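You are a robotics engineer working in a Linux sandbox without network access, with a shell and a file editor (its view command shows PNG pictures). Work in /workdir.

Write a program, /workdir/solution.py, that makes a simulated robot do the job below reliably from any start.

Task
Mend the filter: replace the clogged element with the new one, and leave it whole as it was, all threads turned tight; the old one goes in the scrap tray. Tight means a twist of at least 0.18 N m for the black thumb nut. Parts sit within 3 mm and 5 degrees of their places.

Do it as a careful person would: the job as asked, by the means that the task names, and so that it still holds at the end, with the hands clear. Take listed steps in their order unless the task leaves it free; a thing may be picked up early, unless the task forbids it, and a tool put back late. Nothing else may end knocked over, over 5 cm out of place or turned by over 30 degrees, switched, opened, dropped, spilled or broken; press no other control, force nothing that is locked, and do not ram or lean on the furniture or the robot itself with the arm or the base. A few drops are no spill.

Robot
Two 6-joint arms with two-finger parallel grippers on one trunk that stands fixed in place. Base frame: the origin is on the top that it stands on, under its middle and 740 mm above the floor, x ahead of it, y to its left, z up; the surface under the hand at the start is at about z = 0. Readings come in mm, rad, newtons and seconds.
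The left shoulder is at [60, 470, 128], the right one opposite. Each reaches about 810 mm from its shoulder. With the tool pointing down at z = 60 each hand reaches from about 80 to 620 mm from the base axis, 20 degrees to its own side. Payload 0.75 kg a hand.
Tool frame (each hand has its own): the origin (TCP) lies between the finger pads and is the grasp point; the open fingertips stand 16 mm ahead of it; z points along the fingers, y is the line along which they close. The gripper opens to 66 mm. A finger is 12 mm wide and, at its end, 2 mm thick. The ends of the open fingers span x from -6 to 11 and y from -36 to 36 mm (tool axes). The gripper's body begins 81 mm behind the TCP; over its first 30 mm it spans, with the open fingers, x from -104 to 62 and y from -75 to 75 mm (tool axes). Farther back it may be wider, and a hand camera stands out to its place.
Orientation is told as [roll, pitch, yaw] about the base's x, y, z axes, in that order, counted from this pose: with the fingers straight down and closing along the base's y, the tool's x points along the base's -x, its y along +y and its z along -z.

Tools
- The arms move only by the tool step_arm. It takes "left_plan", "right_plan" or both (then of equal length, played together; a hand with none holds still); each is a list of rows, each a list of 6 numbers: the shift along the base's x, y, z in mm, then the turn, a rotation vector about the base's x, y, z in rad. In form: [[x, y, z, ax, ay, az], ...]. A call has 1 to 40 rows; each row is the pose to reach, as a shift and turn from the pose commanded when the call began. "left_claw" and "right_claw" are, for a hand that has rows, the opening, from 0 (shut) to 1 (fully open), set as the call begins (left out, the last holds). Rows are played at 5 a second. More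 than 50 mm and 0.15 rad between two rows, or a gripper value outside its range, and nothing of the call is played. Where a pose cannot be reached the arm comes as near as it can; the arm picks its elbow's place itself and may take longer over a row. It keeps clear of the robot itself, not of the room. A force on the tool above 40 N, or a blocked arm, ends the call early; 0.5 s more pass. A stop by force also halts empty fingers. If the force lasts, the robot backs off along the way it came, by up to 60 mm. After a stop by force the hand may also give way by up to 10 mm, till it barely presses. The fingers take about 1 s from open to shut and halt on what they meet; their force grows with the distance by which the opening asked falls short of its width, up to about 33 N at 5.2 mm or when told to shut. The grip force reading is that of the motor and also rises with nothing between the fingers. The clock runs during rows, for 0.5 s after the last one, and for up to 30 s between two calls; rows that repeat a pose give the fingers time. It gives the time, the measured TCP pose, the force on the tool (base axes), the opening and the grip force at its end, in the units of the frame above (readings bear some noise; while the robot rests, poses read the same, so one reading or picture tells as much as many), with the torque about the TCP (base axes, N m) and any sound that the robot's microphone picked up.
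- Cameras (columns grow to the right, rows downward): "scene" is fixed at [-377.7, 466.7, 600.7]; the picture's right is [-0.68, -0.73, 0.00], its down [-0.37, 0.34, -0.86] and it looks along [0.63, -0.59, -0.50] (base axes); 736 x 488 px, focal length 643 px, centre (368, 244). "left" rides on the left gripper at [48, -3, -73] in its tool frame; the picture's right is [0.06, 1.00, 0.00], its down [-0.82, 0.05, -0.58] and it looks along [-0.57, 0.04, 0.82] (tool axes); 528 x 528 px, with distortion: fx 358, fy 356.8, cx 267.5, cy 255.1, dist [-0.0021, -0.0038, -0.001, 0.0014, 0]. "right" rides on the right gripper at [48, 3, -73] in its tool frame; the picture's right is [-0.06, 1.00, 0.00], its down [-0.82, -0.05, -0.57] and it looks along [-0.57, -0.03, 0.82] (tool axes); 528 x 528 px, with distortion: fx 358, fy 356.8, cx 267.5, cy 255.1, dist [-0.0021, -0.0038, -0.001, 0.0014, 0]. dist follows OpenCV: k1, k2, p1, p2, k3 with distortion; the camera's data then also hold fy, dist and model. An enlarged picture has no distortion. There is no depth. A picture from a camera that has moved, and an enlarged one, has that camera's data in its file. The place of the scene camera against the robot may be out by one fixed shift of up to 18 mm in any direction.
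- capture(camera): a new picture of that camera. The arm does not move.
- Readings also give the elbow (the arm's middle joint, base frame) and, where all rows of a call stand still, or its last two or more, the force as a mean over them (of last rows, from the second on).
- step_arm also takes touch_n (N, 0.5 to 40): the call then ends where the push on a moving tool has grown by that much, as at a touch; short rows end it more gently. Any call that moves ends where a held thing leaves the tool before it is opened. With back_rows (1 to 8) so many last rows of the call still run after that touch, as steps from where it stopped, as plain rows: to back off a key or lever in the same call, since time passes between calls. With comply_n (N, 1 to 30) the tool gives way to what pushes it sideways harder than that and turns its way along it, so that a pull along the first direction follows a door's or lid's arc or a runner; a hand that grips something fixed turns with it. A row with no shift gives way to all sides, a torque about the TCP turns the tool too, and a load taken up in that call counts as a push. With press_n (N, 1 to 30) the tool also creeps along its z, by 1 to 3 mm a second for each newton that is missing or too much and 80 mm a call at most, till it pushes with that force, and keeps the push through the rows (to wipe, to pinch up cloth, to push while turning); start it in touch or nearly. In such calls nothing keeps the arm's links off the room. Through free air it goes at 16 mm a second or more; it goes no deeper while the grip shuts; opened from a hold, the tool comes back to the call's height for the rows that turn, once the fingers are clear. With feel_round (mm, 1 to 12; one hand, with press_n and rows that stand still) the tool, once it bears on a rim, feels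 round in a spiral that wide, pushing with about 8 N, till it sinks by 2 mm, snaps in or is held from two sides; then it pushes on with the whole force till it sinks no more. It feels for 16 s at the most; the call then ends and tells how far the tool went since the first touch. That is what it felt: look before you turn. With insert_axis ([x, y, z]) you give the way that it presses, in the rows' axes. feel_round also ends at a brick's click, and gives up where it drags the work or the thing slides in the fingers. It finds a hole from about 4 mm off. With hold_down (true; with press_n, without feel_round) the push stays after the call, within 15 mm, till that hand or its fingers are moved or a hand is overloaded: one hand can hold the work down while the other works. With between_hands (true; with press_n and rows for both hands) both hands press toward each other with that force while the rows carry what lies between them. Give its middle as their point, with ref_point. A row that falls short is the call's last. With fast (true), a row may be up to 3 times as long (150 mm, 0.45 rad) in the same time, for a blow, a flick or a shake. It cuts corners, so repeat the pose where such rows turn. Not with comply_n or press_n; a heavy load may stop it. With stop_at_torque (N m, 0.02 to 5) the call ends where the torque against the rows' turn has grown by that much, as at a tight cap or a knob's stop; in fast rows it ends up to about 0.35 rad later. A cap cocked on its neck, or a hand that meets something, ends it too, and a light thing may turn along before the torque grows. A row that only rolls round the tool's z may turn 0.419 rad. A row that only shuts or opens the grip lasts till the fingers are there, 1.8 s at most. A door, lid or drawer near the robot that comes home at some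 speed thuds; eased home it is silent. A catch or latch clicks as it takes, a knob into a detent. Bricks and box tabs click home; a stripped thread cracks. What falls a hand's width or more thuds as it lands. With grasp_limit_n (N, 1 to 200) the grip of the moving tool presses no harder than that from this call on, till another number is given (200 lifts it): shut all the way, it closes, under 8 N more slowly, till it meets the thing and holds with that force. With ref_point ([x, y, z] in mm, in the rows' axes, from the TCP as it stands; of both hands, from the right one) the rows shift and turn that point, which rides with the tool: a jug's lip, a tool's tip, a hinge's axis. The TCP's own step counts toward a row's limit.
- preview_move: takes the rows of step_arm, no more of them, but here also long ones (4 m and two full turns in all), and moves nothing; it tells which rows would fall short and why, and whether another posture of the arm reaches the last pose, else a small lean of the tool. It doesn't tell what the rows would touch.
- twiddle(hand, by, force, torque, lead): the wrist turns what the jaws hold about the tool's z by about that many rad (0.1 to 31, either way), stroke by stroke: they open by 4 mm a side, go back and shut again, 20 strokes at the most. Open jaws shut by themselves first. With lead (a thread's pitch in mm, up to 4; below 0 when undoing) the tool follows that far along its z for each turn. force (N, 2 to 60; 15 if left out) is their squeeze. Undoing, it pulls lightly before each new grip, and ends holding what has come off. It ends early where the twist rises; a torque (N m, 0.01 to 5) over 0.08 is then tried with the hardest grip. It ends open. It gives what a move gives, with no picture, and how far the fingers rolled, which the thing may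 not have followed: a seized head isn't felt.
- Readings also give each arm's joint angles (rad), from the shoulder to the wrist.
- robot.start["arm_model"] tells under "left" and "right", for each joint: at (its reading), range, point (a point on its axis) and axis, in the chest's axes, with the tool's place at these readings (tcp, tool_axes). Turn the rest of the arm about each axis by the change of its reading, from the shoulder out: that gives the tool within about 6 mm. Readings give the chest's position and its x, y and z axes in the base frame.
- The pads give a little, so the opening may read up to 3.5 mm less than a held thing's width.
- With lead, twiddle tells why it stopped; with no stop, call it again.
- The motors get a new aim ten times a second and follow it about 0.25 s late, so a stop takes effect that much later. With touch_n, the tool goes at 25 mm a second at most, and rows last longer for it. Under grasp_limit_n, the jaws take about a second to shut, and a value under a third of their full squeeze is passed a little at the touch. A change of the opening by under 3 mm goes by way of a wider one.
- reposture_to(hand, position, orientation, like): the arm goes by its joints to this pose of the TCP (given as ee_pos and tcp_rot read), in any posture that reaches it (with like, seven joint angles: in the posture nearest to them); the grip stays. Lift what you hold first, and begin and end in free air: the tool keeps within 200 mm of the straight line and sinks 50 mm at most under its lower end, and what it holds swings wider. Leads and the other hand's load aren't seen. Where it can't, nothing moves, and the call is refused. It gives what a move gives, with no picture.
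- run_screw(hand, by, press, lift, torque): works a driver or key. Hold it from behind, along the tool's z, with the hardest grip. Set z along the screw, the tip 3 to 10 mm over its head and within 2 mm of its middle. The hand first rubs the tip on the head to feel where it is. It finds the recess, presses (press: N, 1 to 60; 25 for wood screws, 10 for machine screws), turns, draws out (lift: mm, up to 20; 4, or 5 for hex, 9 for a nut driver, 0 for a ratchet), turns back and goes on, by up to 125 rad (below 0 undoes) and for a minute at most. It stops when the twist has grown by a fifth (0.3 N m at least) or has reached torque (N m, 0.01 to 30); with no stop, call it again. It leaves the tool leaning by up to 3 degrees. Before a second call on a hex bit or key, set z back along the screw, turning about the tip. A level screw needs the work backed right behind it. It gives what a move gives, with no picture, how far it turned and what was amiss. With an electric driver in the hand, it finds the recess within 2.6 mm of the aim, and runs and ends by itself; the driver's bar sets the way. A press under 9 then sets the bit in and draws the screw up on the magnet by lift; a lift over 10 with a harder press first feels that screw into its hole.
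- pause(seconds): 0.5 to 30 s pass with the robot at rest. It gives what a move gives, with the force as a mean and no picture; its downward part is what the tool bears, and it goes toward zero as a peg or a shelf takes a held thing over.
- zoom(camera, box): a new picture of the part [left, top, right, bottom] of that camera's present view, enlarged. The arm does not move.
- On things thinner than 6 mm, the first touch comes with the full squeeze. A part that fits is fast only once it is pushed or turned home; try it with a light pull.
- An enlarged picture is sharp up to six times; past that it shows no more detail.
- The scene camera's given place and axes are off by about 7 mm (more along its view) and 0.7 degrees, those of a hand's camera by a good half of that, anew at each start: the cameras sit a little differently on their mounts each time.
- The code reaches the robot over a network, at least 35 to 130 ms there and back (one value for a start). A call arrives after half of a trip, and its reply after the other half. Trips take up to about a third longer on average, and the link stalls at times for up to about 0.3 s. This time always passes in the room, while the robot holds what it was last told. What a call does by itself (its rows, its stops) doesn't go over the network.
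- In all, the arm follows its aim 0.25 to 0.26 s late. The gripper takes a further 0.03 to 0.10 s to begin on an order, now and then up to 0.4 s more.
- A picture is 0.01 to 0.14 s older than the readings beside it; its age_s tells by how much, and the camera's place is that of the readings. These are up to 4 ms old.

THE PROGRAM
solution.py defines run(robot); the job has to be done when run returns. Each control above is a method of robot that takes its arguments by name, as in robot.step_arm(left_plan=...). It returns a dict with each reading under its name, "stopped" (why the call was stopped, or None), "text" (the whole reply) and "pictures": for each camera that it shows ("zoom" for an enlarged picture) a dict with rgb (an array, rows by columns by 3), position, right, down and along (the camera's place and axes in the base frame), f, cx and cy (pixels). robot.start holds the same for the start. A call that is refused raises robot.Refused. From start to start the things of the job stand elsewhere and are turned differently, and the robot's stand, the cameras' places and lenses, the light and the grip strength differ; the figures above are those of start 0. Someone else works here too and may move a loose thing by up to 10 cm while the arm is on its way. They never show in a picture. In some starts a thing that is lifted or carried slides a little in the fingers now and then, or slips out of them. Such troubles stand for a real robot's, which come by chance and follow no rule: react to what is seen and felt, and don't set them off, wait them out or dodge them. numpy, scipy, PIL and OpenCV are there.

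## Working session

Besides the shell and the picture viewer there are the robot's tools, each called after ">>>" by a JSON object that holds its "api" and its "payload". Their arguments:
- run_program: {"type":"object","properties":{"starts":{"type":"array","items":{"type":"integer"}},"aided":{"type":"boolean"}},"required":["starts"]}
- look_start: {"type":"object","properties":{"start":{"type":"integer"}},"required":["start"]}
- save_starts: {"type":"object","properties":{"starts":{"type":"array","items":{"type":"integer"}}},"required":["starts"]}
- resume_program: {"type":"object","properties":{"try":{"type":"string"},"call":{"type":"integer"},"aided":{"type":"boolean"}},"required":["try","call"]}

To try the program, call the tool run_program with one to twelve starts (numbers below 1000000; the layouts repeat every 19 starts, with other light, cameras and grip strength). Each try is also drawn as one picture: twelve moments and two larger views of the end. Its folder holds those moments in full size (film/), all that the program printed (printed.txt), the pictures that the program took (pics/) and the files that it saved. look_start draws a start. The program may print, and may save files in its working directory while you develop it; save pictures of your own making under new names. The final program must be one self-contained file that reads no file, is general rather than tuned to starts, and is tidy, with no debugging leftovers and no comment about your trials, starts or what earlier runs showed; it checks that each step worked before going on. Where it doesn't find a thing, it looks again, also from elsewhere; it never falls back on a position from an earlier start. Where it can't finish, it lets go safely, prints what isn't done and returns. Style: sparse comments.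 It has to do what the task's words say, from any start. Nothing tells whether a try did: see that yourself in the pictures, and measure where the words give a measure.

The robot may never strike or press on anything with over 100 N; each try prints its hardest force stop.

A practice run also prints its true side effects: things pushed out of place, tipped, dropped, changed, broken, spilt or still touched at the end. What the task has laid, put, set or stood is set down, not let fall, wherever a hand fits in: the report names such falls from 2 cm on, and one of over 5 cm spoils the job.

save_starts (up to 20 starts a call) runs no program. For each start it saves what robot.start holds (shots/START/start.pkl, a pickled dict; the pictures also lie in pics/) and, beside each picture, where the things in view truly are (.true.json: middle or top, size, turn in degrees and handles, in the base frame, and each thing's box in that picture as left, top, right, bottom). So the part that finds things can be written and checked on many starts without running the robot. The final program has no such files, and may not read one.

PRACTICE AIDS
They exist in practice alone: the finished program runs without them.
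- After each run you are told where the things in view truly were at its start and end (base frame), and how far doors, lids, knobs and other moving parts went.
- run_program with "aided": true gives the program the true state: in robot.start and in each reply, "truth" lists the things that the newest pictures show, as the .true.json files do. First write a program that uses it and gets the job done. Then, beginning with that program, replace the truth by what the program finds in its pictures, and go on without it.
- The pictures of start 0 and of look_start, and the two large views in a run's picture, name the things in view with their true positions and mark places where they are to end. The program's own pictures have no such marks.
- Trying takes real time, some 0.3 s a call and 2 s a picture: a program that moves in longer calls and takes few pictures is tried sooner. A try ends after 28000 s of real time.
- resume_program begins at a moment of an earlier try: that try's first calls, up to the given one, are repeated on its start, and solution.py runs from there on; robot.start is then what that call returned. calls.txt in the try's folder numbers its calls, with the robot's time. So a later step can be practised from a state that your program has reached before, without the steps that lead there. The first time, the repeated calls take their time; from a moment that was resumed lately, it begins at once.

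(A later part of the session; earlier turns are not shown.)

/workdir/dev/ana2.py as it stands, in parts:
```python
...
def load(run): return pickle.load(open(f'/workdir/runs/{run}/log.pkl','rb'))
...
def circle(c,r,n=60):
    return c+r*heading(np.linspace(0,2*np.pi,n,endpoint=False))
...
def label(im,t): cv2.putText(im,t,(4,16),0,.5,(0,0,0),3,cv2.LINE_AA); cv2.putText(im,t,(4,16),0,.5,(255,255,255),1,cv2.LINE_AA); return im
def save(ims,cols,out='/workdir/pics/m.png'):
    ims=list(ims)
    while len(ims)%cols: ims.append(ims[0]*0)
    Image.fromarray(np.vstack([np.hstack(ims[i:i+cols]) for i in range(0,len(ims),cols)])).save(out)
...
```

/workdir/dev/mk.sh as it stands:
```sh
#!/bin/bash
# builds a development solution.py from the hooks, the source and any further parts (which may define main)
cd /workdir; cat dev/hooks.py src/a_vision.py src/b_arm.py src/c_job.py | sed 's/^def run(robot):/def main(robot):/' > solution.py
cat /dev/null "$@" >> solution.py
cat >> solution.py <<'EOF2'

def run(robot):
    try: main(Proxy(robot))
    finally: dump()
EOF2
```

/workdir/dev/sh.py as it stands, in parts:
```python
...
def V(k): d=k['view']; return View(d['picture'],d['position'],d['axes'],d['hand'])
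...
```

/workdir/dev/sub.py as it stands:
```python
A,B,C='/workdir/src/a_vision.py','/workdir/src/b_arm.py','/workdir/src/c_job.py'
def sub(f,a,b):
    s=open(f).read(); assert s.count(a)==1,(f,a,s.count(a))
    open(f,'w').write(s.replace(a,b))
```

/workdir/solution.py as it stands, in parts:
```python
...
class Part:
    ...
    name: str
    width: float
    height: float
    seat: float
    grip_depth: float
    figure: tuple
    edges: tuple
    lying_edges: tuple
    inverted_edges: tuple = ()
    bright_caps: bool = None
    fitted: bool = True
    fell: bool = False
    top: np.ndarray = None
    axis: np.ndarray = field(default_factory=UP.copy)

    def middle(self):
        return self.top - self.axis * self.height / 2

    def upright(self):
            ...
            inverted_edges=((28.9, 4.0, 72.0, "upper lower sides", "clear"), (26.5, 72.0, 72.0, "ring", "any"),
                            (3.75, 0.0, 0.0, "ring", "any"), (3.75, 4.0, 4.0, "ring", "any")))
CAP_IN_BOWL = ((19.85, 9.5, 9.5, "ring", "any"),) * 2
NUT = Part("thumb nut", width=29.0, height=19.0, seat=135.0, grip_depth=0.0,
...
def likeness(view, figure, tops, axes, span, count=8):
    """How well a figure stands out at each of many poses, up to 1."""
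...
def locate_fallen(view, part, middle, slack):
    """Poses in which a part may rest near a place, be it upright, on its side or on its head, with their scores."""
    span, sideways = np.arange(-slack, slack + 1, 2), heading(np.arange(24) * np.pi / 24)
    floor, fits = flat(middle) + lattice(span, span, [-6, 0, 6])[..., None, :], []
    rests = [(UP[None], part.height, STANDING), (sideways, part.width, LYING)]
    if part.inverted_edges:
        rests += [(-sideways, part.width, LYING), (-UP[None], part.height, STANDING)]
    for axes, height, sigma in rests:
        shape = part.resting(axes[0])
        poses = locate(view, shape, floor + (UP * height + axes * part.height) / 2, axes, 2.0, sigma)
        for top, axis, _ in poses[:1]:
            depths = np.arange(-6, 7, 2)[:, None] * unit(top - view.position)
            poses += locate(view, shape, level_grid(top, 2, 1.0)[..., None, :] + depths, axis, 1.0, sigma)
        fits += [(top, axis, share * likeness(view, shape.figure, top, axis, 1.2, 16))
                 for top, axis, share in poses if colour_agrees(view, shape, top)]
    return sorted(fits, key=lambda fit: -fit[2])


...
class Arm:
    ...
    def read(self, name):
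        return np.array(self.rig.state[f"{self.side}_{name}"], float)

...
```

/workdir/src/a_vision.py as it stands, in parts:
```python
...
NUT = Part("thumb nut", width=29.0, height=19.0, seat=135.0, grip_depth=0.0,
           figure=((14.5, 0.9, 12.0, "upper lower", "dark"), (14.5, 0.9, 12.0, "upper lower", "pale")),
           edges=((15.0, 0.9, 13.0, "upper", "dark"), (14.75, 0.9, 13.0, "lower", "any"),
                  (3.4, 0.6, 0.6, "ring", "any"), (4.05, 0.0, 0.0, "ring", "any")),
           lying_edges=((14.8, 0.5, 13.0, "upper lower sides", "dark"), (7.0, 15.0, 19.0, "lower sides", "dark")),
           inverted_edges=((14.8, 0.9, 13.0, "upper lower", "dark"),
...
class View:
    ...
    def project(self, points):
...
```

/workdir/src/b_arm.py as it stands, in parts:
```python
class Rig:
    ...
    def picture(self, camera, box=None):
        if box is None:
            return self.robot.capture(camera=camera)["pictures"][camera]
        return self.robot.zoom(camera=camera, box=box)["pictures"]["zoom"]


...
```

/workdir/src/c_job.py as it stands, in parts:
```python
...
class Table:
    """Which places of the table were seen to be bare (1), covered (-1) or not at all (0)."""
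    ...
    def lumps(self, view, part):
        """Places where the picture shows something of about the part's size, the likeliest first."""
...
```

```bash
cd /workdir && cp -r src old/src_052 && python3 - <<'E'
exec(open('/workdir/dev/sub.py').read())
sub(A, '''    inverted_edges: tuple = ()
''', '''    inverted_edges: tuple = ()
    inverted_doubt: float = 0.0
''')
sub(A, '''(3.75, 0.0, 0.0, "ring", "any"), (3.75, 4.0, 4.0, "ring", "any")))
''', '''(3.75, 0.0, 0.0, "ring", "any"), (3.75, 4.0, 4.0, "ring", "any")),
            inverted_doubt=0.1)
''')
sub(A, '''        fits += [(top, axis, share * likeness(view, shape.figure, top, axis, 1.2, 16))
''', '''        doubt = part.inverted_doubt * (axes[0, 2] < -0.5)
        fits += [(top, axis, share * likeness(view, shape.figure, top, axis, 1.2, 16) - doubt)
''')
E
cat dev/r1.py dev/r9.py; dev/mk.sh dev/r1.py dev/r9.py; python3 -m py_compile solution.py
```

```text
def setup(robot,run,n,start=0):
    job=Job.__new__(Job); robot.start.setdefault('arm_model',_pk.load(open(f'/workdir/shots/{start%19}/start.pkl','rb'))['arm_model']); job.__init__(robot); restore(job,run,n); return job
def peek(job,arm,tag,point=np.zeros(3)):
    job.rig.robot.zoom(camera=arm.side,box=[220,200,320,300]); trail(job,arm,tag,point)
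def main(robot):
    job=setup(robot,'051_start56968',235,56968); PX.n=274
    job.nut.fitted,job.nut.top=True,job.centre+UP*140
    for arm in (job.right,job.left): arm.take_aim()
    ok=job.persist(job.fasten)
    if not ok: job.give_up()
    print('ok',ok)
```

>>> {"api": "resume_program", "payload": {"try": "051_start56968", "call": 274}}

```text
start 56968: the program ran to its end; ended at 3113 s after 1504 calls; force stops 0; side effects: none; picture: runs/053_start56968/film.png
truly, at the start (base frame, mm): element middle [70.0, -129.0, 28.0], turned -120.0 degrees; clear filter bowl middle [105.0, -10.0, 80.0], turned -90.0 degrees; black thumb nut middle [105.0, -10.0, 126.0], turned -90.0 degrees; clogged element middle [105.0, -10.0, 79.0], turned -90.0 degrees; scrap tray top [137.0, 131.0, 4.0], turned -107.0 degrees; filter leaflet middle [458.0, -15.0, 133.0], turned -98.0 degrees; scrap tray middle [137.0, 131.0, 18.0], turned -107.0 degrees
truly, at the end (base frame, mm): element middle [106.0, -11.0, 79.0], turned -60.0 degrees; clear filter bowl middle [105.0, -11.0, 80.0], turned -93.0 degrees; clogged element middle [139.0, 132.0, 32.0], turned -120.0 degrees; scrap tray top [137.0, 131.0, 4.0], turned -107.0 degrees; small yellow-capped cup middle [311.0, 560.0, 79.0], turned 169.0 degrees; medium yellow-capped cup middle [283.0, 625.0, 84.0], turned 95.0 degrees; scrap tray middle [137.0, 131.0, 18.0], turned -107.0 degrees
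6 -10.0 -0.1] 0.32 0.20 
[1598] !  make out thumb nut   
[1601] !  make out thumb nut [399.7 -217.1 19.8] [-9.9 -1.7 0.3] 0.03 0.01 
[1604] !  make out thumb nut   
[1607] !  make out thumb nut [140.2 53.3 4.8] [3.0 9.5 0.3] 0.12 0.12 
[1610] !  make out thumb nut   
[1613] !  make out thumb nut [393.0 -140.3 19.8] [-9.9 -1.5 0.5] 0.02 0.01 
[1616] !  make out thumb nut [153.0 28.0 0.2] [0.1 0.0 -10.0] 0.06 0.06 
[1619] !  make out thumb nut   
[1622] !  make out thumb nut   
[1627] !  make out thumb nut   
[1630] !  make out thumb nut   
[1633] !  make out thumb nut   
[1636] !  make out thumb nut   
[1639] !  make out thumb nut   
[1642] !  make out thumb nut   
[1645] !  make out thumb nut   
[1648] !  make out thumb nut   
[1651] !  make out thumb nut   
[1654] !  make out thumb nut   
[1659] !  make out thumb nut   
[1662] !  make out thumb nut   
[1665] !  make out thumb nut   
[1668] !  make out thumb nut   
[1671] !  make out thumb nut   
[1674] !  make out thumb nut   
[1677] !  make out thumb nut   
[1680] !  make out thumb nut [45.8 -15.6 13.3] [0.9 -10.0 0.3] 0.26 0.15 
[1683] !  make out thumb nut   
[1686] !  make out thumb nut   
[1689] !  make out thumb nut   
[1692] !  make out thumb nut [54.7 -73.4 13.7] [0.5 -10.0 0.2] 0.07 0.06 
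[1695] !  make out thumb nut   
[1698] !  make out thumb nut   
[1701] !  make out thumb nut   
[1706] !  make out thumb nut   
[1709] !  make out thumb nut   
[1712] !  make out thumb nut   
[1715] !  make out thumb nut   
[1718] !  make out thumb nut [387.1 -89.0 20.1] [-9.4 3.3 0.3] 0.02 0.02 
[1721] !  make out thumb nut   
[1726] !  make out thumb nut [423.7 -132.2 4.5] [-9.5 3.0 0.5] 0.06 0.05 
[1729] !  make out thumb nut   
[1732] !  make out thumb nut   
[1735] !  make out thumb nut   
[1738] !  make out thumb nut [434.1 -198.2 27.1] [8.2 5.6 -0.6] 0.11 0.07 
[1743] !  make out thumb nut [440.8 -193.6 4.9] [9.9 0.9 0.4] 0.12 0.06 
[1746] !  make out thumb nut [29.9 -30.9 24.9] [-4.5 -8.9 -0.1] 0.17 0.17 
[1749] !  make out thumb nut   
[1752] !  make out thumb nut [38.4 -52.2 7.4] [-10.0 -0.5 0.2] 0.07 0.05 
[1755] !  make out thumb nut [431.0 -92.0 9.4] [9.9 1.6 0.3] 0.15 0.07 
[1760] !  make out thumb nut [497.8 -232.9 13.2] [-0.9 9.9 1.3] 0.05 0.03 
[1763] !  make out thumb nut [218.3 81.2 15.2] [0.1 -0.0 -10.0] 0.05 0.04 
[1769] !  make out thumb nut   
[1772] !  make out thumb nut   
[1774] ! trouble the right arm was stopped on its way
Looking again: the right arm was stopped on its way.
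ok False
```

```bash
cd /workdir && cat dev/lg.sh && grep -v spot runs/053_start56968/printed.txt | grep -v settle | head -90
```

```text
#!/bin/bash
# lg.sh run from to
awk -v a=${2:-0} -v b=${3:-9999} '{n=substr($1,2)+0; if(n>=a&&n<=b) print}' /workdir/runs/$1/log.txt | grep -v "settle\|grasp " | sed 's/stopped in row/stop/; s/(right hand): //; s/(left hand): //; s/the force on the tool changed by as much as was asked.*got//; s/the force on the tool changed by as.*/touch/; s/  */ /g' | cut -c1-170
[293] !  make out thumb nut   
[296] !  make out thumb nut [322.5 -189.2 9.0] [-9.7 2.6 -0.0] 0.02 0.01 
[299] !  make out thumb nut   
[304] !  make out thumb nut   
[307] !  make out thumb nut   
[310] !  make out thumb nut   
[313] !  make out thumb nut   
[316] !  make out thumb nut   
[319] !  make out thumb nut   
[322] !  make out thumb nut   
[325] !  make out thumb nut   
[328] !  make out thumb nut   
[331] !  make out thumb nut [106.5 -32.0 1.5] [-2.1 9.8 0.5] 0.17 0.17 
[334] !  make out thumb nut [102.6 44.1 -7.0] [-0.1 -10.0 0.3] 0.40 0.20 
[337] !  make out thumb nut   
[340] !  make out thumb nut   
[343] !  make out thumb nut [133.0 54.9 10.8] [-4.6 8.9 -0.0] 0.14 0.13 
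[346] !  make out thumb nut   
[349] !  make out thumb nut   
[352] !  make out thumb nut   
[355] !  make out thumb nut   
[360] !  make out thumb nut   
[363] !  make out thumb nut   
[366] !  make out thumb nut   
[369] !  make out thumb nut [391.8 -204.7 11.6] [-1.2 9.9 1.1] 0.11 0.08 
[372] !  make out thumb nut   
[375] !  make out thumb nut   
[378] !  make out thumb nut [339.2 -35.6 9.8] [-4.0 9.2 0.1] 0.02 0.02 
[381] !  make out thumb nut   
[384] !  make out thumb nut [352.6 -178.2 32.0] [9.2 4.0 -0.7] 0.12 0.05 
[389] !  make out thumb nut   
[392] !  make out thumb nut   
[395] !  make out thumb nut   
[398] !  make out thumb nut   
[401] !  make out thumb nut   
[404] !  make out thumb nut   
[407] !  make out thumb nut   
[410] !  make out thumb nut   
[413] !  make out thumb nut [423.8 -218.0 12.5] [8.7 4.9 -0.5] 0.13 0.07 
[416] !  make out thumb nut   
[419] !  make out thumb nut   
[422] !  make out thumb nut [45.7 -17.1 14.9] [0.8 -10.0 0.2] 0.28 0.19 
[425] !  make out thumb nut [488.1 -239.9 20.6] [10.0 1.0 -0.1] 0.02  
[428] !  make out thumb nut   
[431] !  make out thumb nut [57.4 -70.4 7.2] [1.2 -9.9 0.1] 0.08 0.06 
[434] !  make out thumb nut   
[437] !  make out thumb nut   
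[440] !  make out thumb nut   
[443] !  make out thumb nut   
[446] !  make out thumb nut   
[449] !  make out thumb nut   
[454] !  make out thumb nut   
[457] !  make out thumb nut   
[460] !  make out thumb nut   
[463] !  make out thumb nut [386.2 -61.6 21.2] [-4.4 -9.0 0.1] 0.02 0.01 
[466] !  make out thumb nut   
[469] !  make out thumb nut   
[472] !  make out thumb nut   
[477] !  make out thumb nut [421.6 -168.8 16.7] [-9.2 3.8 -0.0] 0.05 0.05 
[480] !  make out thumb nut   
[483] !  make out thumb nut   
[486] !  make out thumb nut [434.5 -198.5 27.0] [8.2 5.7 -0.6] 0.10 0.07 
[491] !  make out thumb nut [29.5 -28.9 17.4] [0.0 0.2 -10.0] 0.17 0.16 
[494] !  make out thumb nut [440.5 -193.5 6.6] [10.0 0.9 0.4] 0.12 0.06 
[497] !  make out thumb nut [34.3 -55.3 19.4] [-9.7 -2.2 -0.0] 0.06 0.04 
[500] !  make out thumb nut   
[503] !  make out thumb nut [431.4 -92.3 9.9] [9.8 1.7 0.1] 0.15 0.07 
[506] !  make out thumb nut [404.2 -204.0 8.2] [-9.2 -3.8 0.3] 0.02 0.01 
[511] !  make out thumb nut   
[514] !  make out thumb nut [488.3 -233.5 12.4] [-0.9 9.9 1.3] 0.06 0.03 
[517] !  make out thumb nut [183.4 66.7 6.8] [-0.1 -0.1 10.0] 0.06 0.04 
[523] !  make out thumb nut   
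[526] !  make out thumb nut   
[529] !  make out thumb nut   
[531] ! trouble the right arm was stopped on its way
Looking again: the right arm was stopped on its way.
[535] ! trouble the right arm was stopped on its way
Looking again: the right arm was stopped on its way.
[551] !  make out thumb nut   
[554] !  make out thumb nut   
[557] !  make out thumb nut   
[560] !  make out thumb nut   
[563] !  make out thumb nut [113.6 -74.6 19.8] [-4.4 -9.0 0.5] 0.06 0.05 
[566] !  make out thumb nut   
[571] !  make out thumb nut   
[574] !  make out thumb nut   
[577] !  make out thumb nut   
[580] !  make out thumb nut   
[583] !  make out thumb nut   
[586] !  make out thumb nut   
```

```bash
cd /workdir && dev/lg.sh 053_start56968 270 345 | grep -v spot | cut -c1-330 | head -70; echo; dev/lg.sh 052_start56968 270 420 | grep -v spot | head -70
```

```text
[277] rotation [2.4 -11.5] 0.00
[281] filter 4 [-0.2 -0.3 -0.4] [-0.0 0.0 -0.0] 0.07
[282] pinpoint thumb nut [-5.7 -1.7 146.8] 0.66 
[282] rotation [2.4 -11.5] 0.00
[284] filter 4 [0.6 -0.5 0.1] [-0.0 -0.1 0.0] 0.05
[285] pinpoint thumb nut [-5.9 -1.2 153.0] 0.65 
[285] rotation [2.4 -11.5] 0.00
[287] filter 4 [-0.5 0.6 0.2] [0.1 0.1 -0.0] 0.03
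[288] pinpoint thumb nut [-5.9 -0.9 143.2] 0.67 
[290] lumps [-20.0 55.0 14.5] 0.34 [20.0 130.0 14.5] 0.43 [30.0 -5.0 14.5] 0.37 [100.0 125.0 14.5] 0.51 [145.0 175.0 14.5] 0.56 [160.0 230.0 14.5] 0.37 [200.0 -210.0 14.5
[293] ! make out thumb nut 
[296] ! make out thumb nut [322.5 -189.2 9.0] [-9.7 2.6 -0.0] 0.02 0.01 
[299] ! make out thumb nut 
[301] lumps [85.0 -185.0 14.5] 0.32 [95.0 -55.0 14.5] 0.36 [100.0 45.0 14.5] 0.36 [110.0 -215.0 14.5] 0.31 [130.0 40.0 14.5] 0.35 [135.0 150.0 14.5] 0.55 [160.0 -275.0 14
[304] ! make out thumb nut 
[307] ! make out thumb nut 
[310] ! make out thumb nut 
[313] ! make out thumb nut 
[316] ! make out thumb nut 
[319] ! make out thumb nut 
[322] ! make out thumb nut 
[325] ! make out thumb nut 
[328] ! make out thumb nut 
[331] ! make out thumb nut [106.5 -32.0 1.5] [-2.1 9.8 0.5] 0.17 0.17 
[334] ! make out thumb nut [102.6 44.1 -7.0] [-0.1 -10.0 0.3] 0.40 0.20 
[337] ! make out thumb nut 
[340] ! make out thumb nut 
[343] ! make out thumb nut [133.0 54.9 10.8] [-4.6 8.9 -0.0] 0.14 0.13 

[277] rotation [2.4 -11.5] 0.00
[281] filter 4 [-0.1 -0.4 -0.3] [-0.0 0.0 0.0] 0.06
[282] pinpoint thumb nut [-6.1 -1.0 146.9] 0.69 
[282] rotation [2.4 -11.5] 0.00
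[284] filter 4 [0.3 -0.5 0.0] [-0.0 -0.0 -0.0] 0.05
[285] pinpoint thumb nut [-5.9 -1.2 152.2] 0.65 
[285] rotation [2.4 -11.5] 0.00
[287] filter 4 [-0.5 0.6 0.1] [0.1 0.1 -0.0] 0.03
[288] pinpoint thumb nut [-5.8 -0.8 143.8] 0.68 
[290] ! searching thumb nut 
[304] spy thumb nut [386.0 -141.8 17.2] 0.69 0.34 63.00 
[309] spy thumb nut [-97.1 -278.7 18.5] 0.52 0.36 112.62 
[312] spy thumb nut [-105.2 -269.3 20.9] 0.68 0.57 125.82 
[312] spy thumb nut [-99.6 -272.8 21.7] 0.62 0.34 119.19 
[312] rotation [2.4 -0.0] 48.00
[316] pinpoint thumb nut [-105.6 -266.4 23.0] 0.63 
[320] pinpoint thumb nut [-106.5 -266.3 17.7] 0.76 
[327] load thumb nut [-0.1 -0.6 0.8] [3.8 -3.2] 0.71 
[327] ! trouble the thumb nut needs a better grip
[329] rotation [-27.7 -3.8] 0.00
[332] load thumb nut [-0.1 -0.3 0.6] [3.6 -2.3] 0.73 
[334] >> step_arm {'touch_n': 8} -> stop 13 touch
[335] down [1.2 1.0 -3.8] 
[341] spy thumb nut [188.8 -110.7 19.0] 0.67 0.57 0.00 
[341] spy thumb nut [193.1 -112.9 20.1] 0.56 0.38 0.00 
[341] rotation [-27.6 -0.0] 0.00
[344] pinpoint thumb nut [187.8 -107.5 22.1] 0.67 
[347] pinpoint thumb nut [190.6 -108.4 15.2] 0.69 
[361] load thumb nut [-2.1 -0.2 0.8] [1.8 -1.5] 0.76 
[362] filter 4 [-0.3 -0.8 -0.2] [-0.1 0.0 -0.2] 0.04
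[369] aimed [-0.3 -0.1 130.9] tilt [-0.2 2.9] q5 -2.61 F [-0.4 2.6 -2.1] 0.20 -0.10 -0.02 28.0 t 637.50
[370] >> step_arm {'touch_n': 10} -> stop 10 touch
[371] touched 118.9 [1.6 0.2 138.7] tilt [-0.1 2.1] q5 -2.61 F [-0.2 -4.8 -3.0] 0.17 0.00 -0.01 28.0 t 641.00
[373] turned [-1.6 3.3 134.5] tilt [-0.1 2.6] q5 2.59 F [-0.4 1.5 -1.5] -0.08 0.00 0.04 28.0 t 645.70
[374] pulled [-0.9 2.3 138.4] tilt [-0.1 2.2] q5 2.60 F [0.0 3.2 -3.4] 0.06 0.03 0.00 28.0 t 646.90
[375] pulled [-0.3 1.0 142.6] tilt [-0.1 2.1] q5 2.60 F [-0.3 0.1 -4.6] 0.21 -0.01 0.02 28.0 t 648.00
[375] ! thread missed
[379] load thumb nut [-2.2 -0.7 0.8] [0.9 -4.3] 0.77 
[379] ! trouble the thumb nut needs a better grip
[381] rotation [-27.6 -0.9] 0.00
[384] load thumb nut [-2.1 -0.5 0.7] [1.2 -2.9] 0.76 
[386] >> step_arm {'touch_n': 8} -> stop 13 touch
[387] down [1.1 1.4 -3.8] 
[393] spy thumb nut [189.6 -108.1 19.0] 0.72 0.65 0.00 
[393] rotation [-27.6 -0.0] 0.00
[396] pinpoint thumb nut [188.7 -105.8 22.0] 0.69 
[399] pinpoint thumb nut [191.1 -107.2 15.1] 0.72 
[413] load thumb nut [-1.7 -0.3 0.6] [0.9 -1.3] 0.71 
[414] filter 4 [0.4 0.3 0.2] [0.0 -0.1 -0.1] 0.04
```

View /workdir/runs/053_start56968/film.png

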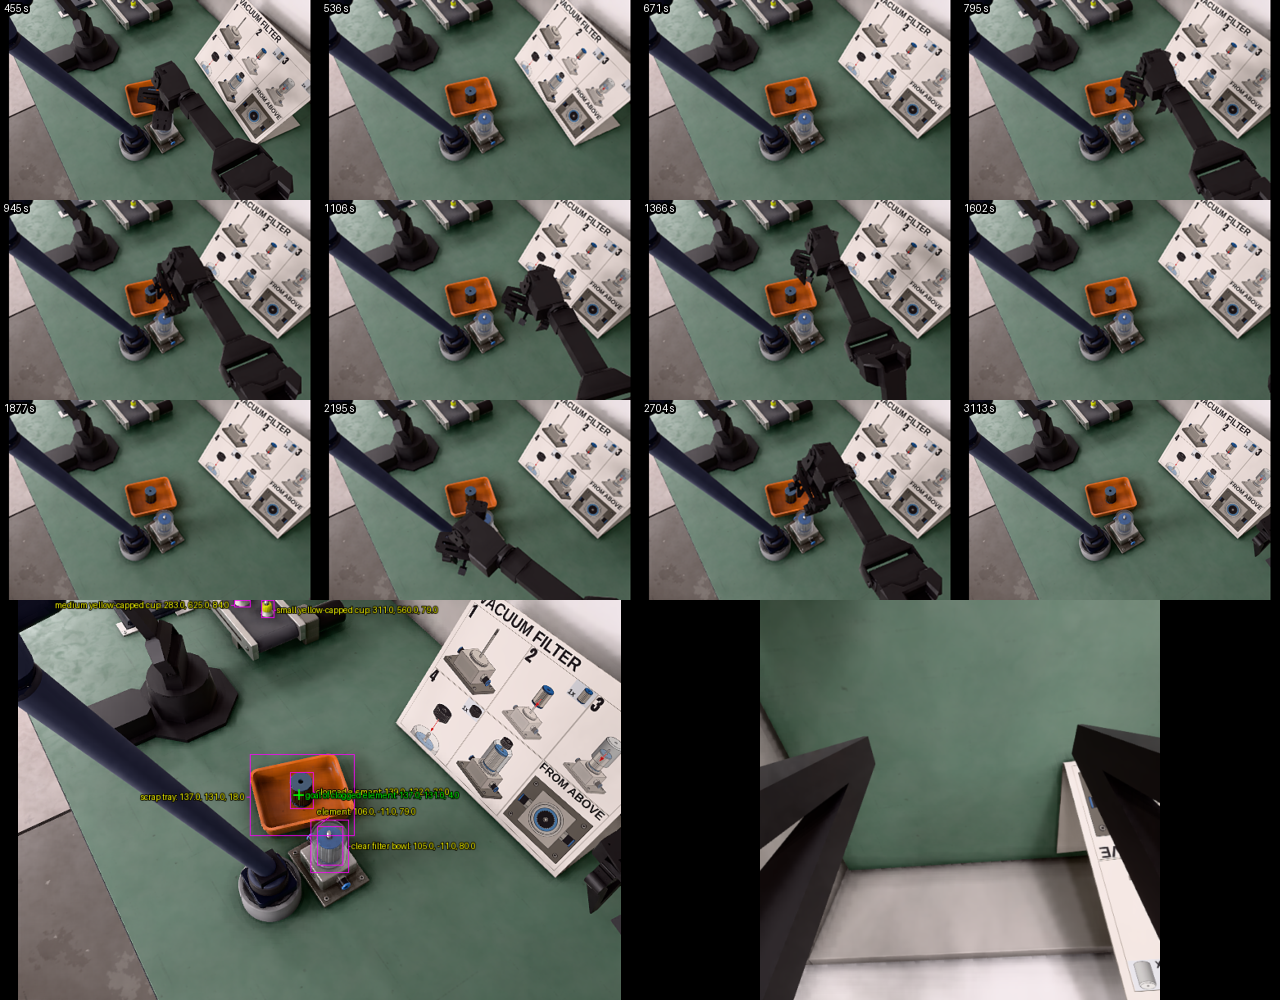

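```bash
cd /workdir && dev/lg.sh 053_start56968 519 552 | grep -v spot | cut -c1-300; sed -n '/^ *5[23][0-9]/p' runs/053_start56968/calls.txt | cut -c1-200 | head -20; grep lumps runs/053_start56968/log.txt | head -9 | cut -c1-900; cat dev/t80.py
```

```text
[519] lumps [-80.0 -365.0 14.5] 0.43 [-55.0 -240.0 14.5] 0.35 [20.0 -405.0 14.5] 0.44 [215.0 -375.0 14.5] 0.34 [235.0 -450.0 14.5] 0.46 [265.0 -400.0 14.5] 0.44 [285.0 -3
[523] ! make out thumb nut 
[526] ! make out thumb nut 
[529] ! make out thumb nut 
[530] >> step_arm {} -> stop 21 the arm was blocked (upper arm on something outside); the comma the right upper arm leant on something, up to 27 N
[531] >> reposture_to {'hand': 'right', 'position': [163.29299423450192, -386.26682544203834, 174.35284182420148], 'orientation': [0.015588382060230693, -0.02685424342954
[531] ! trouble the right arm was stopped on its way
[532] >> reposture_to {'hand': 'right', 'position': [163.30146133362499, -386.2596285387967, 174.42451041166925], 'orientation': [0.0155972851215051, -0.02707506800107051
[533] >> reposture_to {'hand': 'left', 'position': [274.82172036777376, 359.6245294190358, 309.0605258207784], 'orientation': [0.08768285407855556, -0.038069292678256206,
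[533] rotation [2.4 -11.5] 0.00
[534] >> step_arm {} -> stop 7 the arm was blocked (upper arm on something outside); the comman the right upper arm leant on something, up to 27 N
[535] >> reposture_to {'hand': 'right', 'position': [166.0617759746608, -362.373831199913, 174.0178237671856], 'orientation': [0.03145817553592983, -0.007018921383028731,
[535] ! trouble the right arm was stopped on its way
[536] >> reposture_to {'hand': 'right', 'position': [166.13639129415165, -362.36520520150015, 174.09928158295133], 'orientation': [0.03148897202171985, -0.007377722698661
[537] >> reposture_to {'hand': 'left', 'position': [274.9826164465719, 359.5808781622673, 309.06123959663324], 'orientation': [0.08710103080433523, -0.039434582350476255,
[537] rotation [-12.6 -11.5] 0.00
[538] >> step_arm {} -> None 
[539] filter 4 [0.4 -0.2 0.2] [-0.0 -0.1 -0.0] 0.05
[540] pinpoint thumb nut [-5.8 0.8 146.6] 0.69 
[540] rotation [-12.6 -11.5] 0.00
[541] >> step_arm {} -> None 
[542] filter 4 [0.1 -0.2 -0.1] [0.0 -0.0 0.1] 0.02
[543] pinpoint thumb nut [-6.1 0.7 152.0] 0.71 
[543] rotation [-12.6 -11.5] 0.00
[544] >> step_arm {} -> None 
[545] filter 4 [-0.2 0.3 -0.1] [0.1 0.0 -0.0] 0.05
[546] pinpoint thumb nut [-5.9 1.3 143.9] 0.72 
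[547] >> step_arm {} -> None 
[548] lumps [-15.0 55.0 14.5] 0.34 [20.0 125.0 14.5] 0.42 [30.0 -5.0 14.5] 0.37 [100.0 -90.0 14.5] 0.34 [100.0 125.0 14.5] 0.51 [145.0 170.0 14.5] 0.54 [160.0 -165.0 14.5
[549] >> step_arm {} -> None 
[551] ! make out thumb nut 
[552] >> step_arm {} -> None 
520 903.3 s step_arm
521 906.9 s step_arm
522 906.9 s capture
523 907.0 s zoom
524 911.6 s step_arm
525 911.6 s capture
526 911.7 s zoom
527 916.1 s step_arm
528 916.1 s capture
529 916.2 s zoom
530 922.3 s step_arm
531 923.0 s reposture_to
532 923.8 s reposture_to
533 924.5 s reposture_to
534 928.0 s step_arm
535 928.8 s reposture_to
536 929.6 s reposture_to
537 930.3 s reposture_to
538 937.7 s step_arm
539 937.8 s zoom
[290]    lumps [-20.0 55.0 14.5] 0.34 [20.0 130.0 14.5] 0.43 [30.0 -5.0 14.5] 0.37 [100.0 125.0 14.5] 0.51 [145.0 175.0 14.5] 0.56 [160.0 230.0 14.5] 0.37 [200.0 -210.0 14.5] 0.35 [300.0 -85.0 14.5] 0.44 [305.0 -180.0 14.5] 0.43
[301]    lumps [85.0 -185.0 14.5] 0.32 [95.0 -55.0 14.5] 0.36 [100.0 45.0 14.5] 0.36 [110.0 -215.0 14.5] 0.31 [130.0 40.0 14.5] 0.35 [135.0 150.0 14.5] 0.55 [160.0 -275.0 14.5] 0.48 [180.0 20.0 14.5] 0.33 [190.0 -200.0 14.5] 0.38 [190.0 10.0 14.5] 0.32 [195.0 -260.0 14.5] 0.42 [200.0 -130.0 14.5] 0.34 [200.0 -40.0 14.5] 0.46 [235.0 -185.0 14.5] 0.44 [245.0 -65.0 14.5] 0.47 [250.0 -125.0 14.5] 0.51 [260.0 130.0 14.5] 0.44 [265.0 -215.0 14.5] 0.44 [270.0 -40.0 14.5] 0.36 [300.0 -175.0 14.5] 0.48 [325.0 115.0 14.5] 0.31 [455.0 -285.0 14.5] 0.37 [485.0 -305.0 14.5] 0.36 [495.0 -310.0 14.5] 0.42 [505.0 -315.0 14.5] 0.43 [535.0 -335.0 14.5] 0.45 [550.0 -345.0 14.5] 0.47
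[357]    lumps [195.0 -205.0 14.5] 0.53 [200.0 -135.0 14.5] 0.47 [200.0 -75.0 14.5] 0.47 [205.0 -105.0 14.5] 0.42 [205.0 5.0 14.5] 0.36 [225.0 145.0 14.5] 0.31 [245.0 -220.0 14.5] 0.51 [245.0 -65.0 14.5] 0.36 [250.0 -125.0 14.5] 0.50 [275.0 -250.0 14.5] 0.45 [275.0 -40.0 14.5] 0.36 [285.0 -190.0 14.5] 0.42 [290.0 -40.0 14.5] 0.37 [300.0 170.0 14.5] 0.38 [320.0 -15.0 14.5] 0.37 [345.0 -185.0 14.5] 0.31 [370.0 -210.0 14.5] 0.43 [370.0 135.0 14.5] 0.44 [700.0 -370.0 14.5] 0.34 [700.0 300.0 14.5] 0.34
[386]    lumps [25.0 -335.0 14.5] 0.37 [30.0 -390.0 14.5] 0.36 [30.0 -375.0 14.5] 0.37 [45.0 -90.0 14.5] 0.33 [60.0 0.0 14.5] 0.34 [130.0 25.0 14.5] 0.41 [135.0 -405.0 14.5] 0.30 [140.0 -360.0 14.5] 0.42 [200.0 -355.0 14.5] 0.45 [205.0 -15.0 14.5] 0.45 [315.0 -360.0 14.5] 0.35 [340.0 -245.0 14.5] 0.43 [360.0 -405.0 14.5] 0.33 [360.0 -305.0 14.5] 0.33 [400.0 -430.0 14.5] 0.32 [400.0 -380.0 14.5] 0.40 [400.0 -325.0 14.5] 0.37 [425.0 -240.0 14.5] 0.35 [440.0 -280.0 14.5] 0.40 [445.0 -380.0 14.5] 0.34 [450.0 -330.0 14.5] 0.30 [460.0 -405.0 14.5] 0.32 [465.0 -345.0 14.5] 0.32 [470.0 -260.0 14.5] 0.34 [495.0 -450.0 14.5] 0.30 [500.0 -370.0 14.5] 0.36 [510.0 -305.0 14.5] 0.38 [530.0 -395.0 14.5] 0.37 [535.0 -430.0 14.5] 0.39 [535.0 -270.0 14.5] 0.42 [560.0 -350.0 14.5] 0.52 [575.0 -280.0 14.5] 0.42
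[451]    lumps [160.0 -375.0 14.5] 0.35 [185.0 -10.0 14.5] 0.30 [220.0 -380.0 14.5] 0.36 [240.0 -440.0 14.5] 0.43 [265.0 20.0 14.5] 0.41 [270.0 -395.0 14.5] 0.37 [330.0 -25.0 14.5] 0.44 [335.0 -375.0 14.5] 0.44 [365.0 -330.0 14.5] 0.32 [365.0 -70.0 14.5] 0.37 [405.0 -335.0 14.5] 0.53 [405.0 -270.0 14.5] 0.40 [450.0 -290.0 14.5] 0.44 [455.0 -390.0 14.5] 0.45 [460.0 -340.0 14.5] 0.37 [470.0 -350.0 14.5] 0.34 [470.0 -275.0 14.5] 0.42 [500.0 -375.0 14.5] 0.45 [500.0 -305.0 14.5] 0.42 [535.0 -435.0 14.5] 0.44 [535.0 -275.0 14.5] 0.37 [700.0 170.0 14.5] 0.34
[474]    lumps [230.0 -440.0 14.5] 0.35 [230.0 -395.0 14.5] 0.33 [250.0 -140.0 14.5] 0.35 [335.0 -110.0 14.5] 0.41 [405.0 -395.0 14.5] 0.38 [405.0 -340.0 14.5] 0.41 [405.0 -290.0 14.5] 0.33 [405.0 -155.0 14.5] 0.44 [430.0 -210.0 14.5] 0.30 [450.0 -395.0 14.5] 0.38 [460.0 -415.0 14.5] 0.39 [465.0 -290.0 14.5] 0.47 [470.0 -360.0 14.5] 0.41 [500.0 -380.0 14.5] 0.46 [505.0 -310.0 14.5] 0.51 [535.0 -450.0 14.5] 0.61 [555.0 -370.0 14.5] 0.37 [700.0 -10.0 14.5] 0.34
[488]    lumps [15.0 -45.0 14.5] 0.40 [20.0 -70.0 14.5] 0.34 [20.0 195.0 14.5] 0.45 [40.0 -135.0 14.5] 0.32 [65.0 15.0 14.5] 0.43 [95.0 190.0 14.5] 0.41 [105.0 55.0 14.5] 0.38 [105.0 170.0 14.5] 0.42 [365.0 430.0 14.5] 0.33 [385.0 -185.0 14.5] 0.31 [410.0 -80.0 14.5] 0.31 [410.0 -10.0 14.5] 0.43 [425.0 -190.0 14.5] 0.39 [490.0 -80.0 14.5] 0.41
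[508]    lumps [205.0 60.0 14.5] 0.35 [250.0 145.0 14.5] 0.41 [275.0 -50.0 14.5] 0.39 [330.0 145.0 14.5] 0.46 [345.0 -155.0 14.5] 0.49 [350.0 -175.0 14.5] 0.52 [425.0 -215.0 14.5] 0.33 [485.0 410.0 14.5] 0.37 [500.0 440.0 14.5] 0.43 [510.0 -240.0 14.5] 0.43 [520.0 -135.0 14.5] 0.44
[519]    lumps [-80.0 -365.0 14.5] 0.43 [-55.0 -240.0 14.5] 0.35 [20.0 -405.0 14.5] 0.44 [215.0 -375.0 14.5] 0.34 [235.0 -450.0 14.5] 0.46 [265.0 -400.0 14.5] 0.44 [285.0 -385.0 14.5] 0.42 [320.0 -360.0 14.5] 0.42 [325.0 -160.0 14.5] 0.35 [330.0 -440.0 14.5] 0.36 [335.0 -250.0 14.5] 0.34 [355.0 -315.0 14.5] 0.44 [370.0 -395.0 14.5] 0.37 [375.0 -230.0 14.5] 0.36 [405.0 -430.0 14.5] 0.39 [440.0 -450.0 14.5] 0.41
import pickle,sys,numpy as np
np.set_printoptions(suppress=True,linewidth=200,precision=2)
run,a,b=sys.argv[1],int(sys.argv[2]),int(sys.argv[3]); side=sys.argv[4] if len(sys.argv)>4 else 'left'
for t,k in pickle.load(open(f'runs/{run}/log.pkl','rb')):
    if 'res' in k and a<=k['n']<=b and t not in('capture','zoom'):
        r=k['res']; pl=k['args'].get(side+'_plan')
        print(k['n'],t,len(pl) if pl else '',np.array(pl[-1]) if pl else '',np.array(r[side+'_joint angles']),r[side+'_ee_pos'],r[side+'_tcp_rot'])
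        if 'out of reach' in r['text']: print('   ',[l for l in r['text'].split('\n') if 'out of reach' in l])
```

```bash
cd /workdir && cat dev/sh.py && cat dev/hooks.py && python3 dev/sh.py 053_start56968 290 301 386 451 519 488 && python3 dev/t80.py 053_start56968 515 538 right
```

```text
exec(open('/workdir/dev/ana2.py').read())
def V(k): d=k['view']; return View(d['picture'],d['position'],d['axes'],d['hand'])
def views(run,name=None): return [k for t,k in load(run) if t=='view' and (name is None or k['name']==name)]
PARTS={p.name:p for p in(NUT,BOWL,OLD_ELEMENT,NEW_ELEMENT)}
def plain(k,size=400): return label(cv2.resize((255*(k['view']['picture']['rgb']/255.)**.7).astype(np.uint8),(size,size),interpolation=cv2.INTER_AREA),f"{k['n']} {k['name']} {k.get('part','')}")
if __name__=='__main__':
    ks=[k for k in views(sys.argv[1]) if len(sys.argv)<3 or k['name'] in sys.argv[2:] or str(k['n']) in sys.argv[2:]]
    save([plain(k,380) for k in ks],min(4,len(ks)))
import pickle as _pk, numpy as _np, time as _time
_np.set_printoptions(suppress=True,linewidth=200,precision=2)
LOG=[]; PX=None
LF=open('log.txt','w')
def _f(x):
    if isinstance(x,(list,tuple)): return ' '.join(map(_f,x))
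    if isinstance(x,(float,_np.floating)): return f'{x:.2f}'
    if isinstance(x,_np.ndarray) and x.ndim==1: return '['+' '.join(f'{v:.1f}' for v in x)+']'
    return str(x)
def log(*a):
    a=[_f(x) for x in a]
    print(f'[{PX.n if PX else 0}]',*a,flush=True,file=LF)
    if str(a[0]).startswith(('TROUBLE','DONE','!')): print(f'[{PX.n}]',*a)
def keep(tag,**k): LOG.append((tag,dict(k,n=PX.n)))
NAMES={'thumb nut':'black thumb nut','bowl':'clear filter bowl','clogged element':'clogged element','new element':'element'}
def truth_of(job,part):
    return [('T',t['centre'],t['tilt'],t['yaw']) for t in PX.truth if t['name']==NAMES[part.name] and 'centre' in t]
def brief(job,part): return ' '.join(f'T{_np.array(c).astype(int)} tilt {t} yaw {y}' for _,c,t,y in truth_of(job,part))
def trail(job,arm,tag,point=_np.zeros(3)):
    p,r=arm.pose(); log('  ',tag,p+r@point-job.centre,'tilt',r[:2,2]*57.3,'q5',arm.joints()[5].round(2),'F',arm.read('ft_force'),_f(list(arm.read('moment'))),arm.read('opening'),brief(job,arm.load) if arm.load else '','t',job.rig.state['t'])
class Proxy:
    def __init__(s,r):
        global PX
        s._r=r; s.start=r.start; s.Refused=r.Refused; s.n=0; s.truth=r.start.get('truth',[]); PX=s
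    def __getattr__(s,name):
        def f(**k):
            res=getattr(s._r,name)(**k); s.n+=1
            if 'truth' in res: s.truth=res['truth']
            LOG.append((name,dict(n=s.n,args=k,res={a:b for a,b in res.items() if a!='pictures'})))
            if name not in('capture','zoom'):
                extra=[l for l in res['text'].split('\n') if l and not l.startswith(('left_','right_','chest','t:','left joints','right joints'))]
                if res.get('stopped') or extra: log('>>',name,{a:b for a,b in k.items() if 'plan' not in a},'->',str(res.get('stopped'))[:95],[e for e in extra if not e.startswith(('stopped','stops so','hardest'))])
            return res
        return f
def dump(): _pk.dump(LOG,open('log.pkl','wb'))
def snap(job,tag):
    import copy
    st=dict(job={k:v for k,v in job.__dict__.items() if k not in('rig','table','right','left','nut','bowl','old','new','parts')},table=job.table.state,
      parts=[{k:v for k,v in p.__dict__.items() if k in('top','axis','fitted')} for p in job.parts],
      arms=[dict({k:v for k,v in a.__dict__.items() if k not in('rig','eye','load')},eye=a.eye and a.eye.__dict__,load=a.load and job.parts.index(a.load)) for a in(job.right,job.left)])
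    LOG.append(('snap',dict(n=PX.n,tag=tag,st=copy.deepcopy(st)))); log('=== stage',tag)
def restore(job,run,n):
    st=[k for t,k in _pk.load(open(f'/workdir/runs/{run}/log.pkl','rb')) if t=='snap' and k['n']==n][-1]['st']
    job.__dict__.update(st['job']); job.table.state=st['table']
    for p,d in zip(job.parts,st['parts']): p.__dict__.update(d)
    for a,d in zip((job.right,job.left),st['arms']):
        e,l=d.pop('eye'),d.pop('load'); a.__dict__.update(d); a.load=None if l is None else job.parts[l]
        a.eye=e and View(e['picture'],e['position'],e['axes'])
    PX.n=nTraceback (most recent call last):
  File "/workdir/dev/sh.py", line 8, in <module>
    save([plain(k,380) for k in ks],min(4,len(ks)))
    ~~~~^^^^^^^^^^^^^^^^^^^^^^^^^^^^^^^^^^^^^^^^^^^
  File "<string>", line 25, in save
ZeroDivisionError: integer modulo by zero
```

View /workdir/pics/m.png

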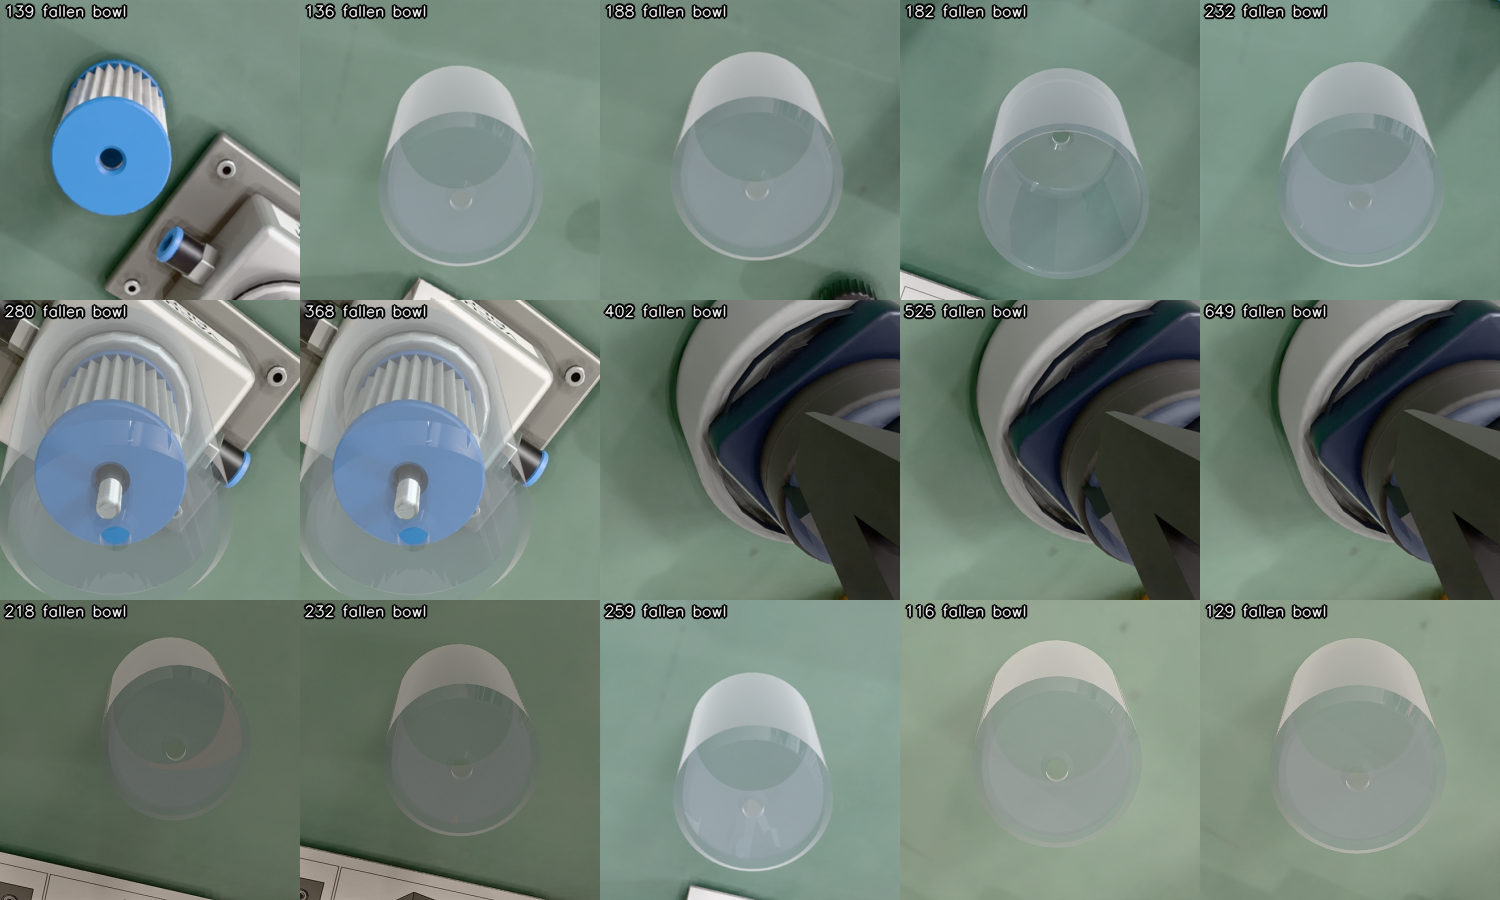

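```bash
cd /workdir && cat dev/ana2.py | head -40 && cat > dev/t90.py <<'E'
exec(open('/workdir/dev/sh.py').read().split("if __name__")[0])
run=sys.argv[1]; ns=list(map(int,sys.argv[2:]))
ims=[]
T=Table()
for t,k in load(run):
    if t=='look' and k['n'] in ns:
        v=V(k); im=np.ascontiguousarray(v.picture['rgb']).copy()
        for c in T.lumps(v,NUT):
            cv2.circle(im,tuple(v.project(c).round().astype(int)),9,(255,0,0),1)
        ims.append(label(im,str(k['n'])))
save(ims,3)
E
python3 dev/t90.py 053_start56968 290 301 386 451 519 488 >/dev/null; python3 dev/t80.py 053_start56968 515 538 right
```

```text
import pickle,sys,time,numpy as np
from PIL import Image
np.set_printoptions(suppress=True,linewidth=200,precision=2)
def log(*a): print(*a)
def keep(*a,**k): pass
exec(open('/workdir/src/a_vision.py').read())
def load(run): return pickle.load(open(f'/workdir/runs/{run}/log.pkl','rb'))
def named(run): return {k['name']:k for t,k in load(run) if t=='view' and 'name' in k}
def oldview(k):
    d=k['view']; return View(d['picture'],d['position']+UP*2,d['axes'],(k['pose'][0]+UP*2,k['pose'][1],float(k['opening'])))
def circle(c,r,n=60):
    return c+r*heading(np.linspace(0,2*np.pi,n,endpoint=False))
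def overlay(v,ptsets,box=None,size=520,gamma=.7,dot=16):
    if box is None:
        P=v.project(np.vstack(ptsets)); m=(P.min(0)+P.max(0))/2; h=(P.max(0)-P.min(0)).max()/2+12
    else: m,h=np.array(box[:2]),box[2]
    s=size/(2*h); M=np.array([[s,0,-s*(m[0]-h-.5)-.5],[0,s,-s*(m[1]-h-.5)-.5]])
    im=cv2.warpAffine((255*(v.picture['rgb']/255.)**gamma).astype(np.uint8),M,(size,size),flags=cv2.INTER_CUBIC)
    for k,p in enumerate(ptsets):
        for u in np.clip((v.project(p)-m+h)*s-.5,-9999,9999): cv2.circle(im,(int(u[0]*16),int(u[1]*16)),dot,[(255,0,0),(255,255,0),(0,255,255),(255,0,255),(0,255,0)][k%5],-1,cv2.LINE_AA,4)
    return im
def label(im,t): cv2.putText(im,t,(4,16),0,.5,(0,0,0),3,cv2.LINE_AA); cv2.putText(im,t,(4,16),0,.5,(255,255,255),1,cv2.LINE_AA); return im
def save(ims,cols,out='/workdir/pics/m.png'):
    ims=list(ims)
    while len(ims)%cols: ims.append(ims[0]*0)
    Image.fromarray(np.vstack([np.hstack(ims[i:i+cols]) for i in range(0,len(ims),cols)])).save(out)
def showfit(v,part,top,axis,size=520,text=''):
    P,Nn,G,w=trace(v,part.edges,top,axis,1.5)
    M=np.vstack([outline(v.position,top,axis,*e[:4],18)[0] for e in part.edges])
    return label(overlay(v,[M,P+Nn*G[:,None]],size=size,dot=14),text)
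515 step_arm 25 [-299.37  287.19    2.81    0.01    0.02    0.42] [1.35 0.57 0.   0.88 0.01 1.66 0.7 ] [172.9, 34.0, 182.4] [0.023, -0.017, 0.647]
518 step_arm 30 [ -24.1  -271.89   94.64    0.01    0.08   -1.95] [ 1.21 -0.35  0.    1.75  0.01  1.71  2.51] [148.3, -231.7, 281.1] [0.011, 0.024, -1.298]
520 step_arm 40 [ 204.79 -177.23  -85.32   -0.05   -0.06    1.08] [ 0.19 -0.22  0.    1.93  0.    1.41  0.41] [348.0, -413.7, 193.6] [0.012, -0.021, -0.22]
521 step_arm 15 [ 48.35 -39.37 -16.04  -0.01  -0.01   0.24] [ 0.05 -0.08  0.    1.83  0.01  1.35  0.03] [397.2, -450.8, 178.6] [0.009, -0.038, 0.022]
524 step_arm 14 [-64.88 208.8    0.52   0.01   0.01   0.3 ] [ 0.69 -0.02  0.    1.77  0.01  1.36  0.36] [333.0, -245.3, 177.0] [0.014, -0.026, 0.325]
527 step_arm 13 [ -50.41 -200.28   -4.76   -0.01   -0.     -0.27] [ 0.12 -0.44  0.    2.17  0.01  1.38  0.06] [286.5, -443.1, 176.8] [0.005, -0.03, 0.056]
530 step_arm 40 [-335.94  155.28   -2.49    0.02    0.05    0.89] [ 0.67 -0.79  0.    2.4   0.01  1.52  0.3 ] [162.2, -387.1, 171.4] [0.012, -0.014, 0.368]
531 reposture_to   [ 0.67 -0.79  0.    2.4   0.01  1.52  0.3 ] [162.2, -387.1, 171.5] [0.012, -0.014, 0.37]
532 reposture_to   [ 0.67 -0.79  0.    2.4   0.01  1.52  0.3 ] [162.2, -387.1, 171.5] [0.012, -0.016, 0.37]
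533 reposture_to   [ 0.67 -0.79  0.    2.4   0.01  1.52  0.3 ] [162.2, -387.0, 171.6] [0.012, -0.016, 0.37]
534 step_arm 28 [-64.97 382.84  28.31  -0.02   0.23  -0.33] [ 0.76 -0.71  0.    2.36  0.02  1.49  0.49] [164.9, -363.3, 170.9] [0.026, 0.005, 0.269]
535 reposture_to   [ 0.76 -0.71  0.    2.36  0.02  1.49  0.49] [165.0, -363.3, 171.0] [0.026, 0.005, 0.269]
536 reposture_to   [ 0.76 -0.71  0.    2.36  0.02  1.49  0.49] [165.0, -363.3, 171.0] [0.026, 0.005, 0.269]
537 reposture_to   [ 0.76 -0.71  0.    2.36  0.02  1.49  0.49] [165.0, -363.3, 171.1] [0.026, 0.005, 0.269]
538 step_arm 27 [-67.81 358.78  28.76   0.01   0.22  -0.49] [1.4  0.34 0.   1.23 0.2  1.54 1.61] [101.1, -5.9, 195.5] [0.028, 0.201, -0.216]Traceback (most recent call last):
  File "/workdir/dev/t90.py", line 4, in <module>
    T=Table()
      ^^^^^
NameError: name 'Table' is not defined
```

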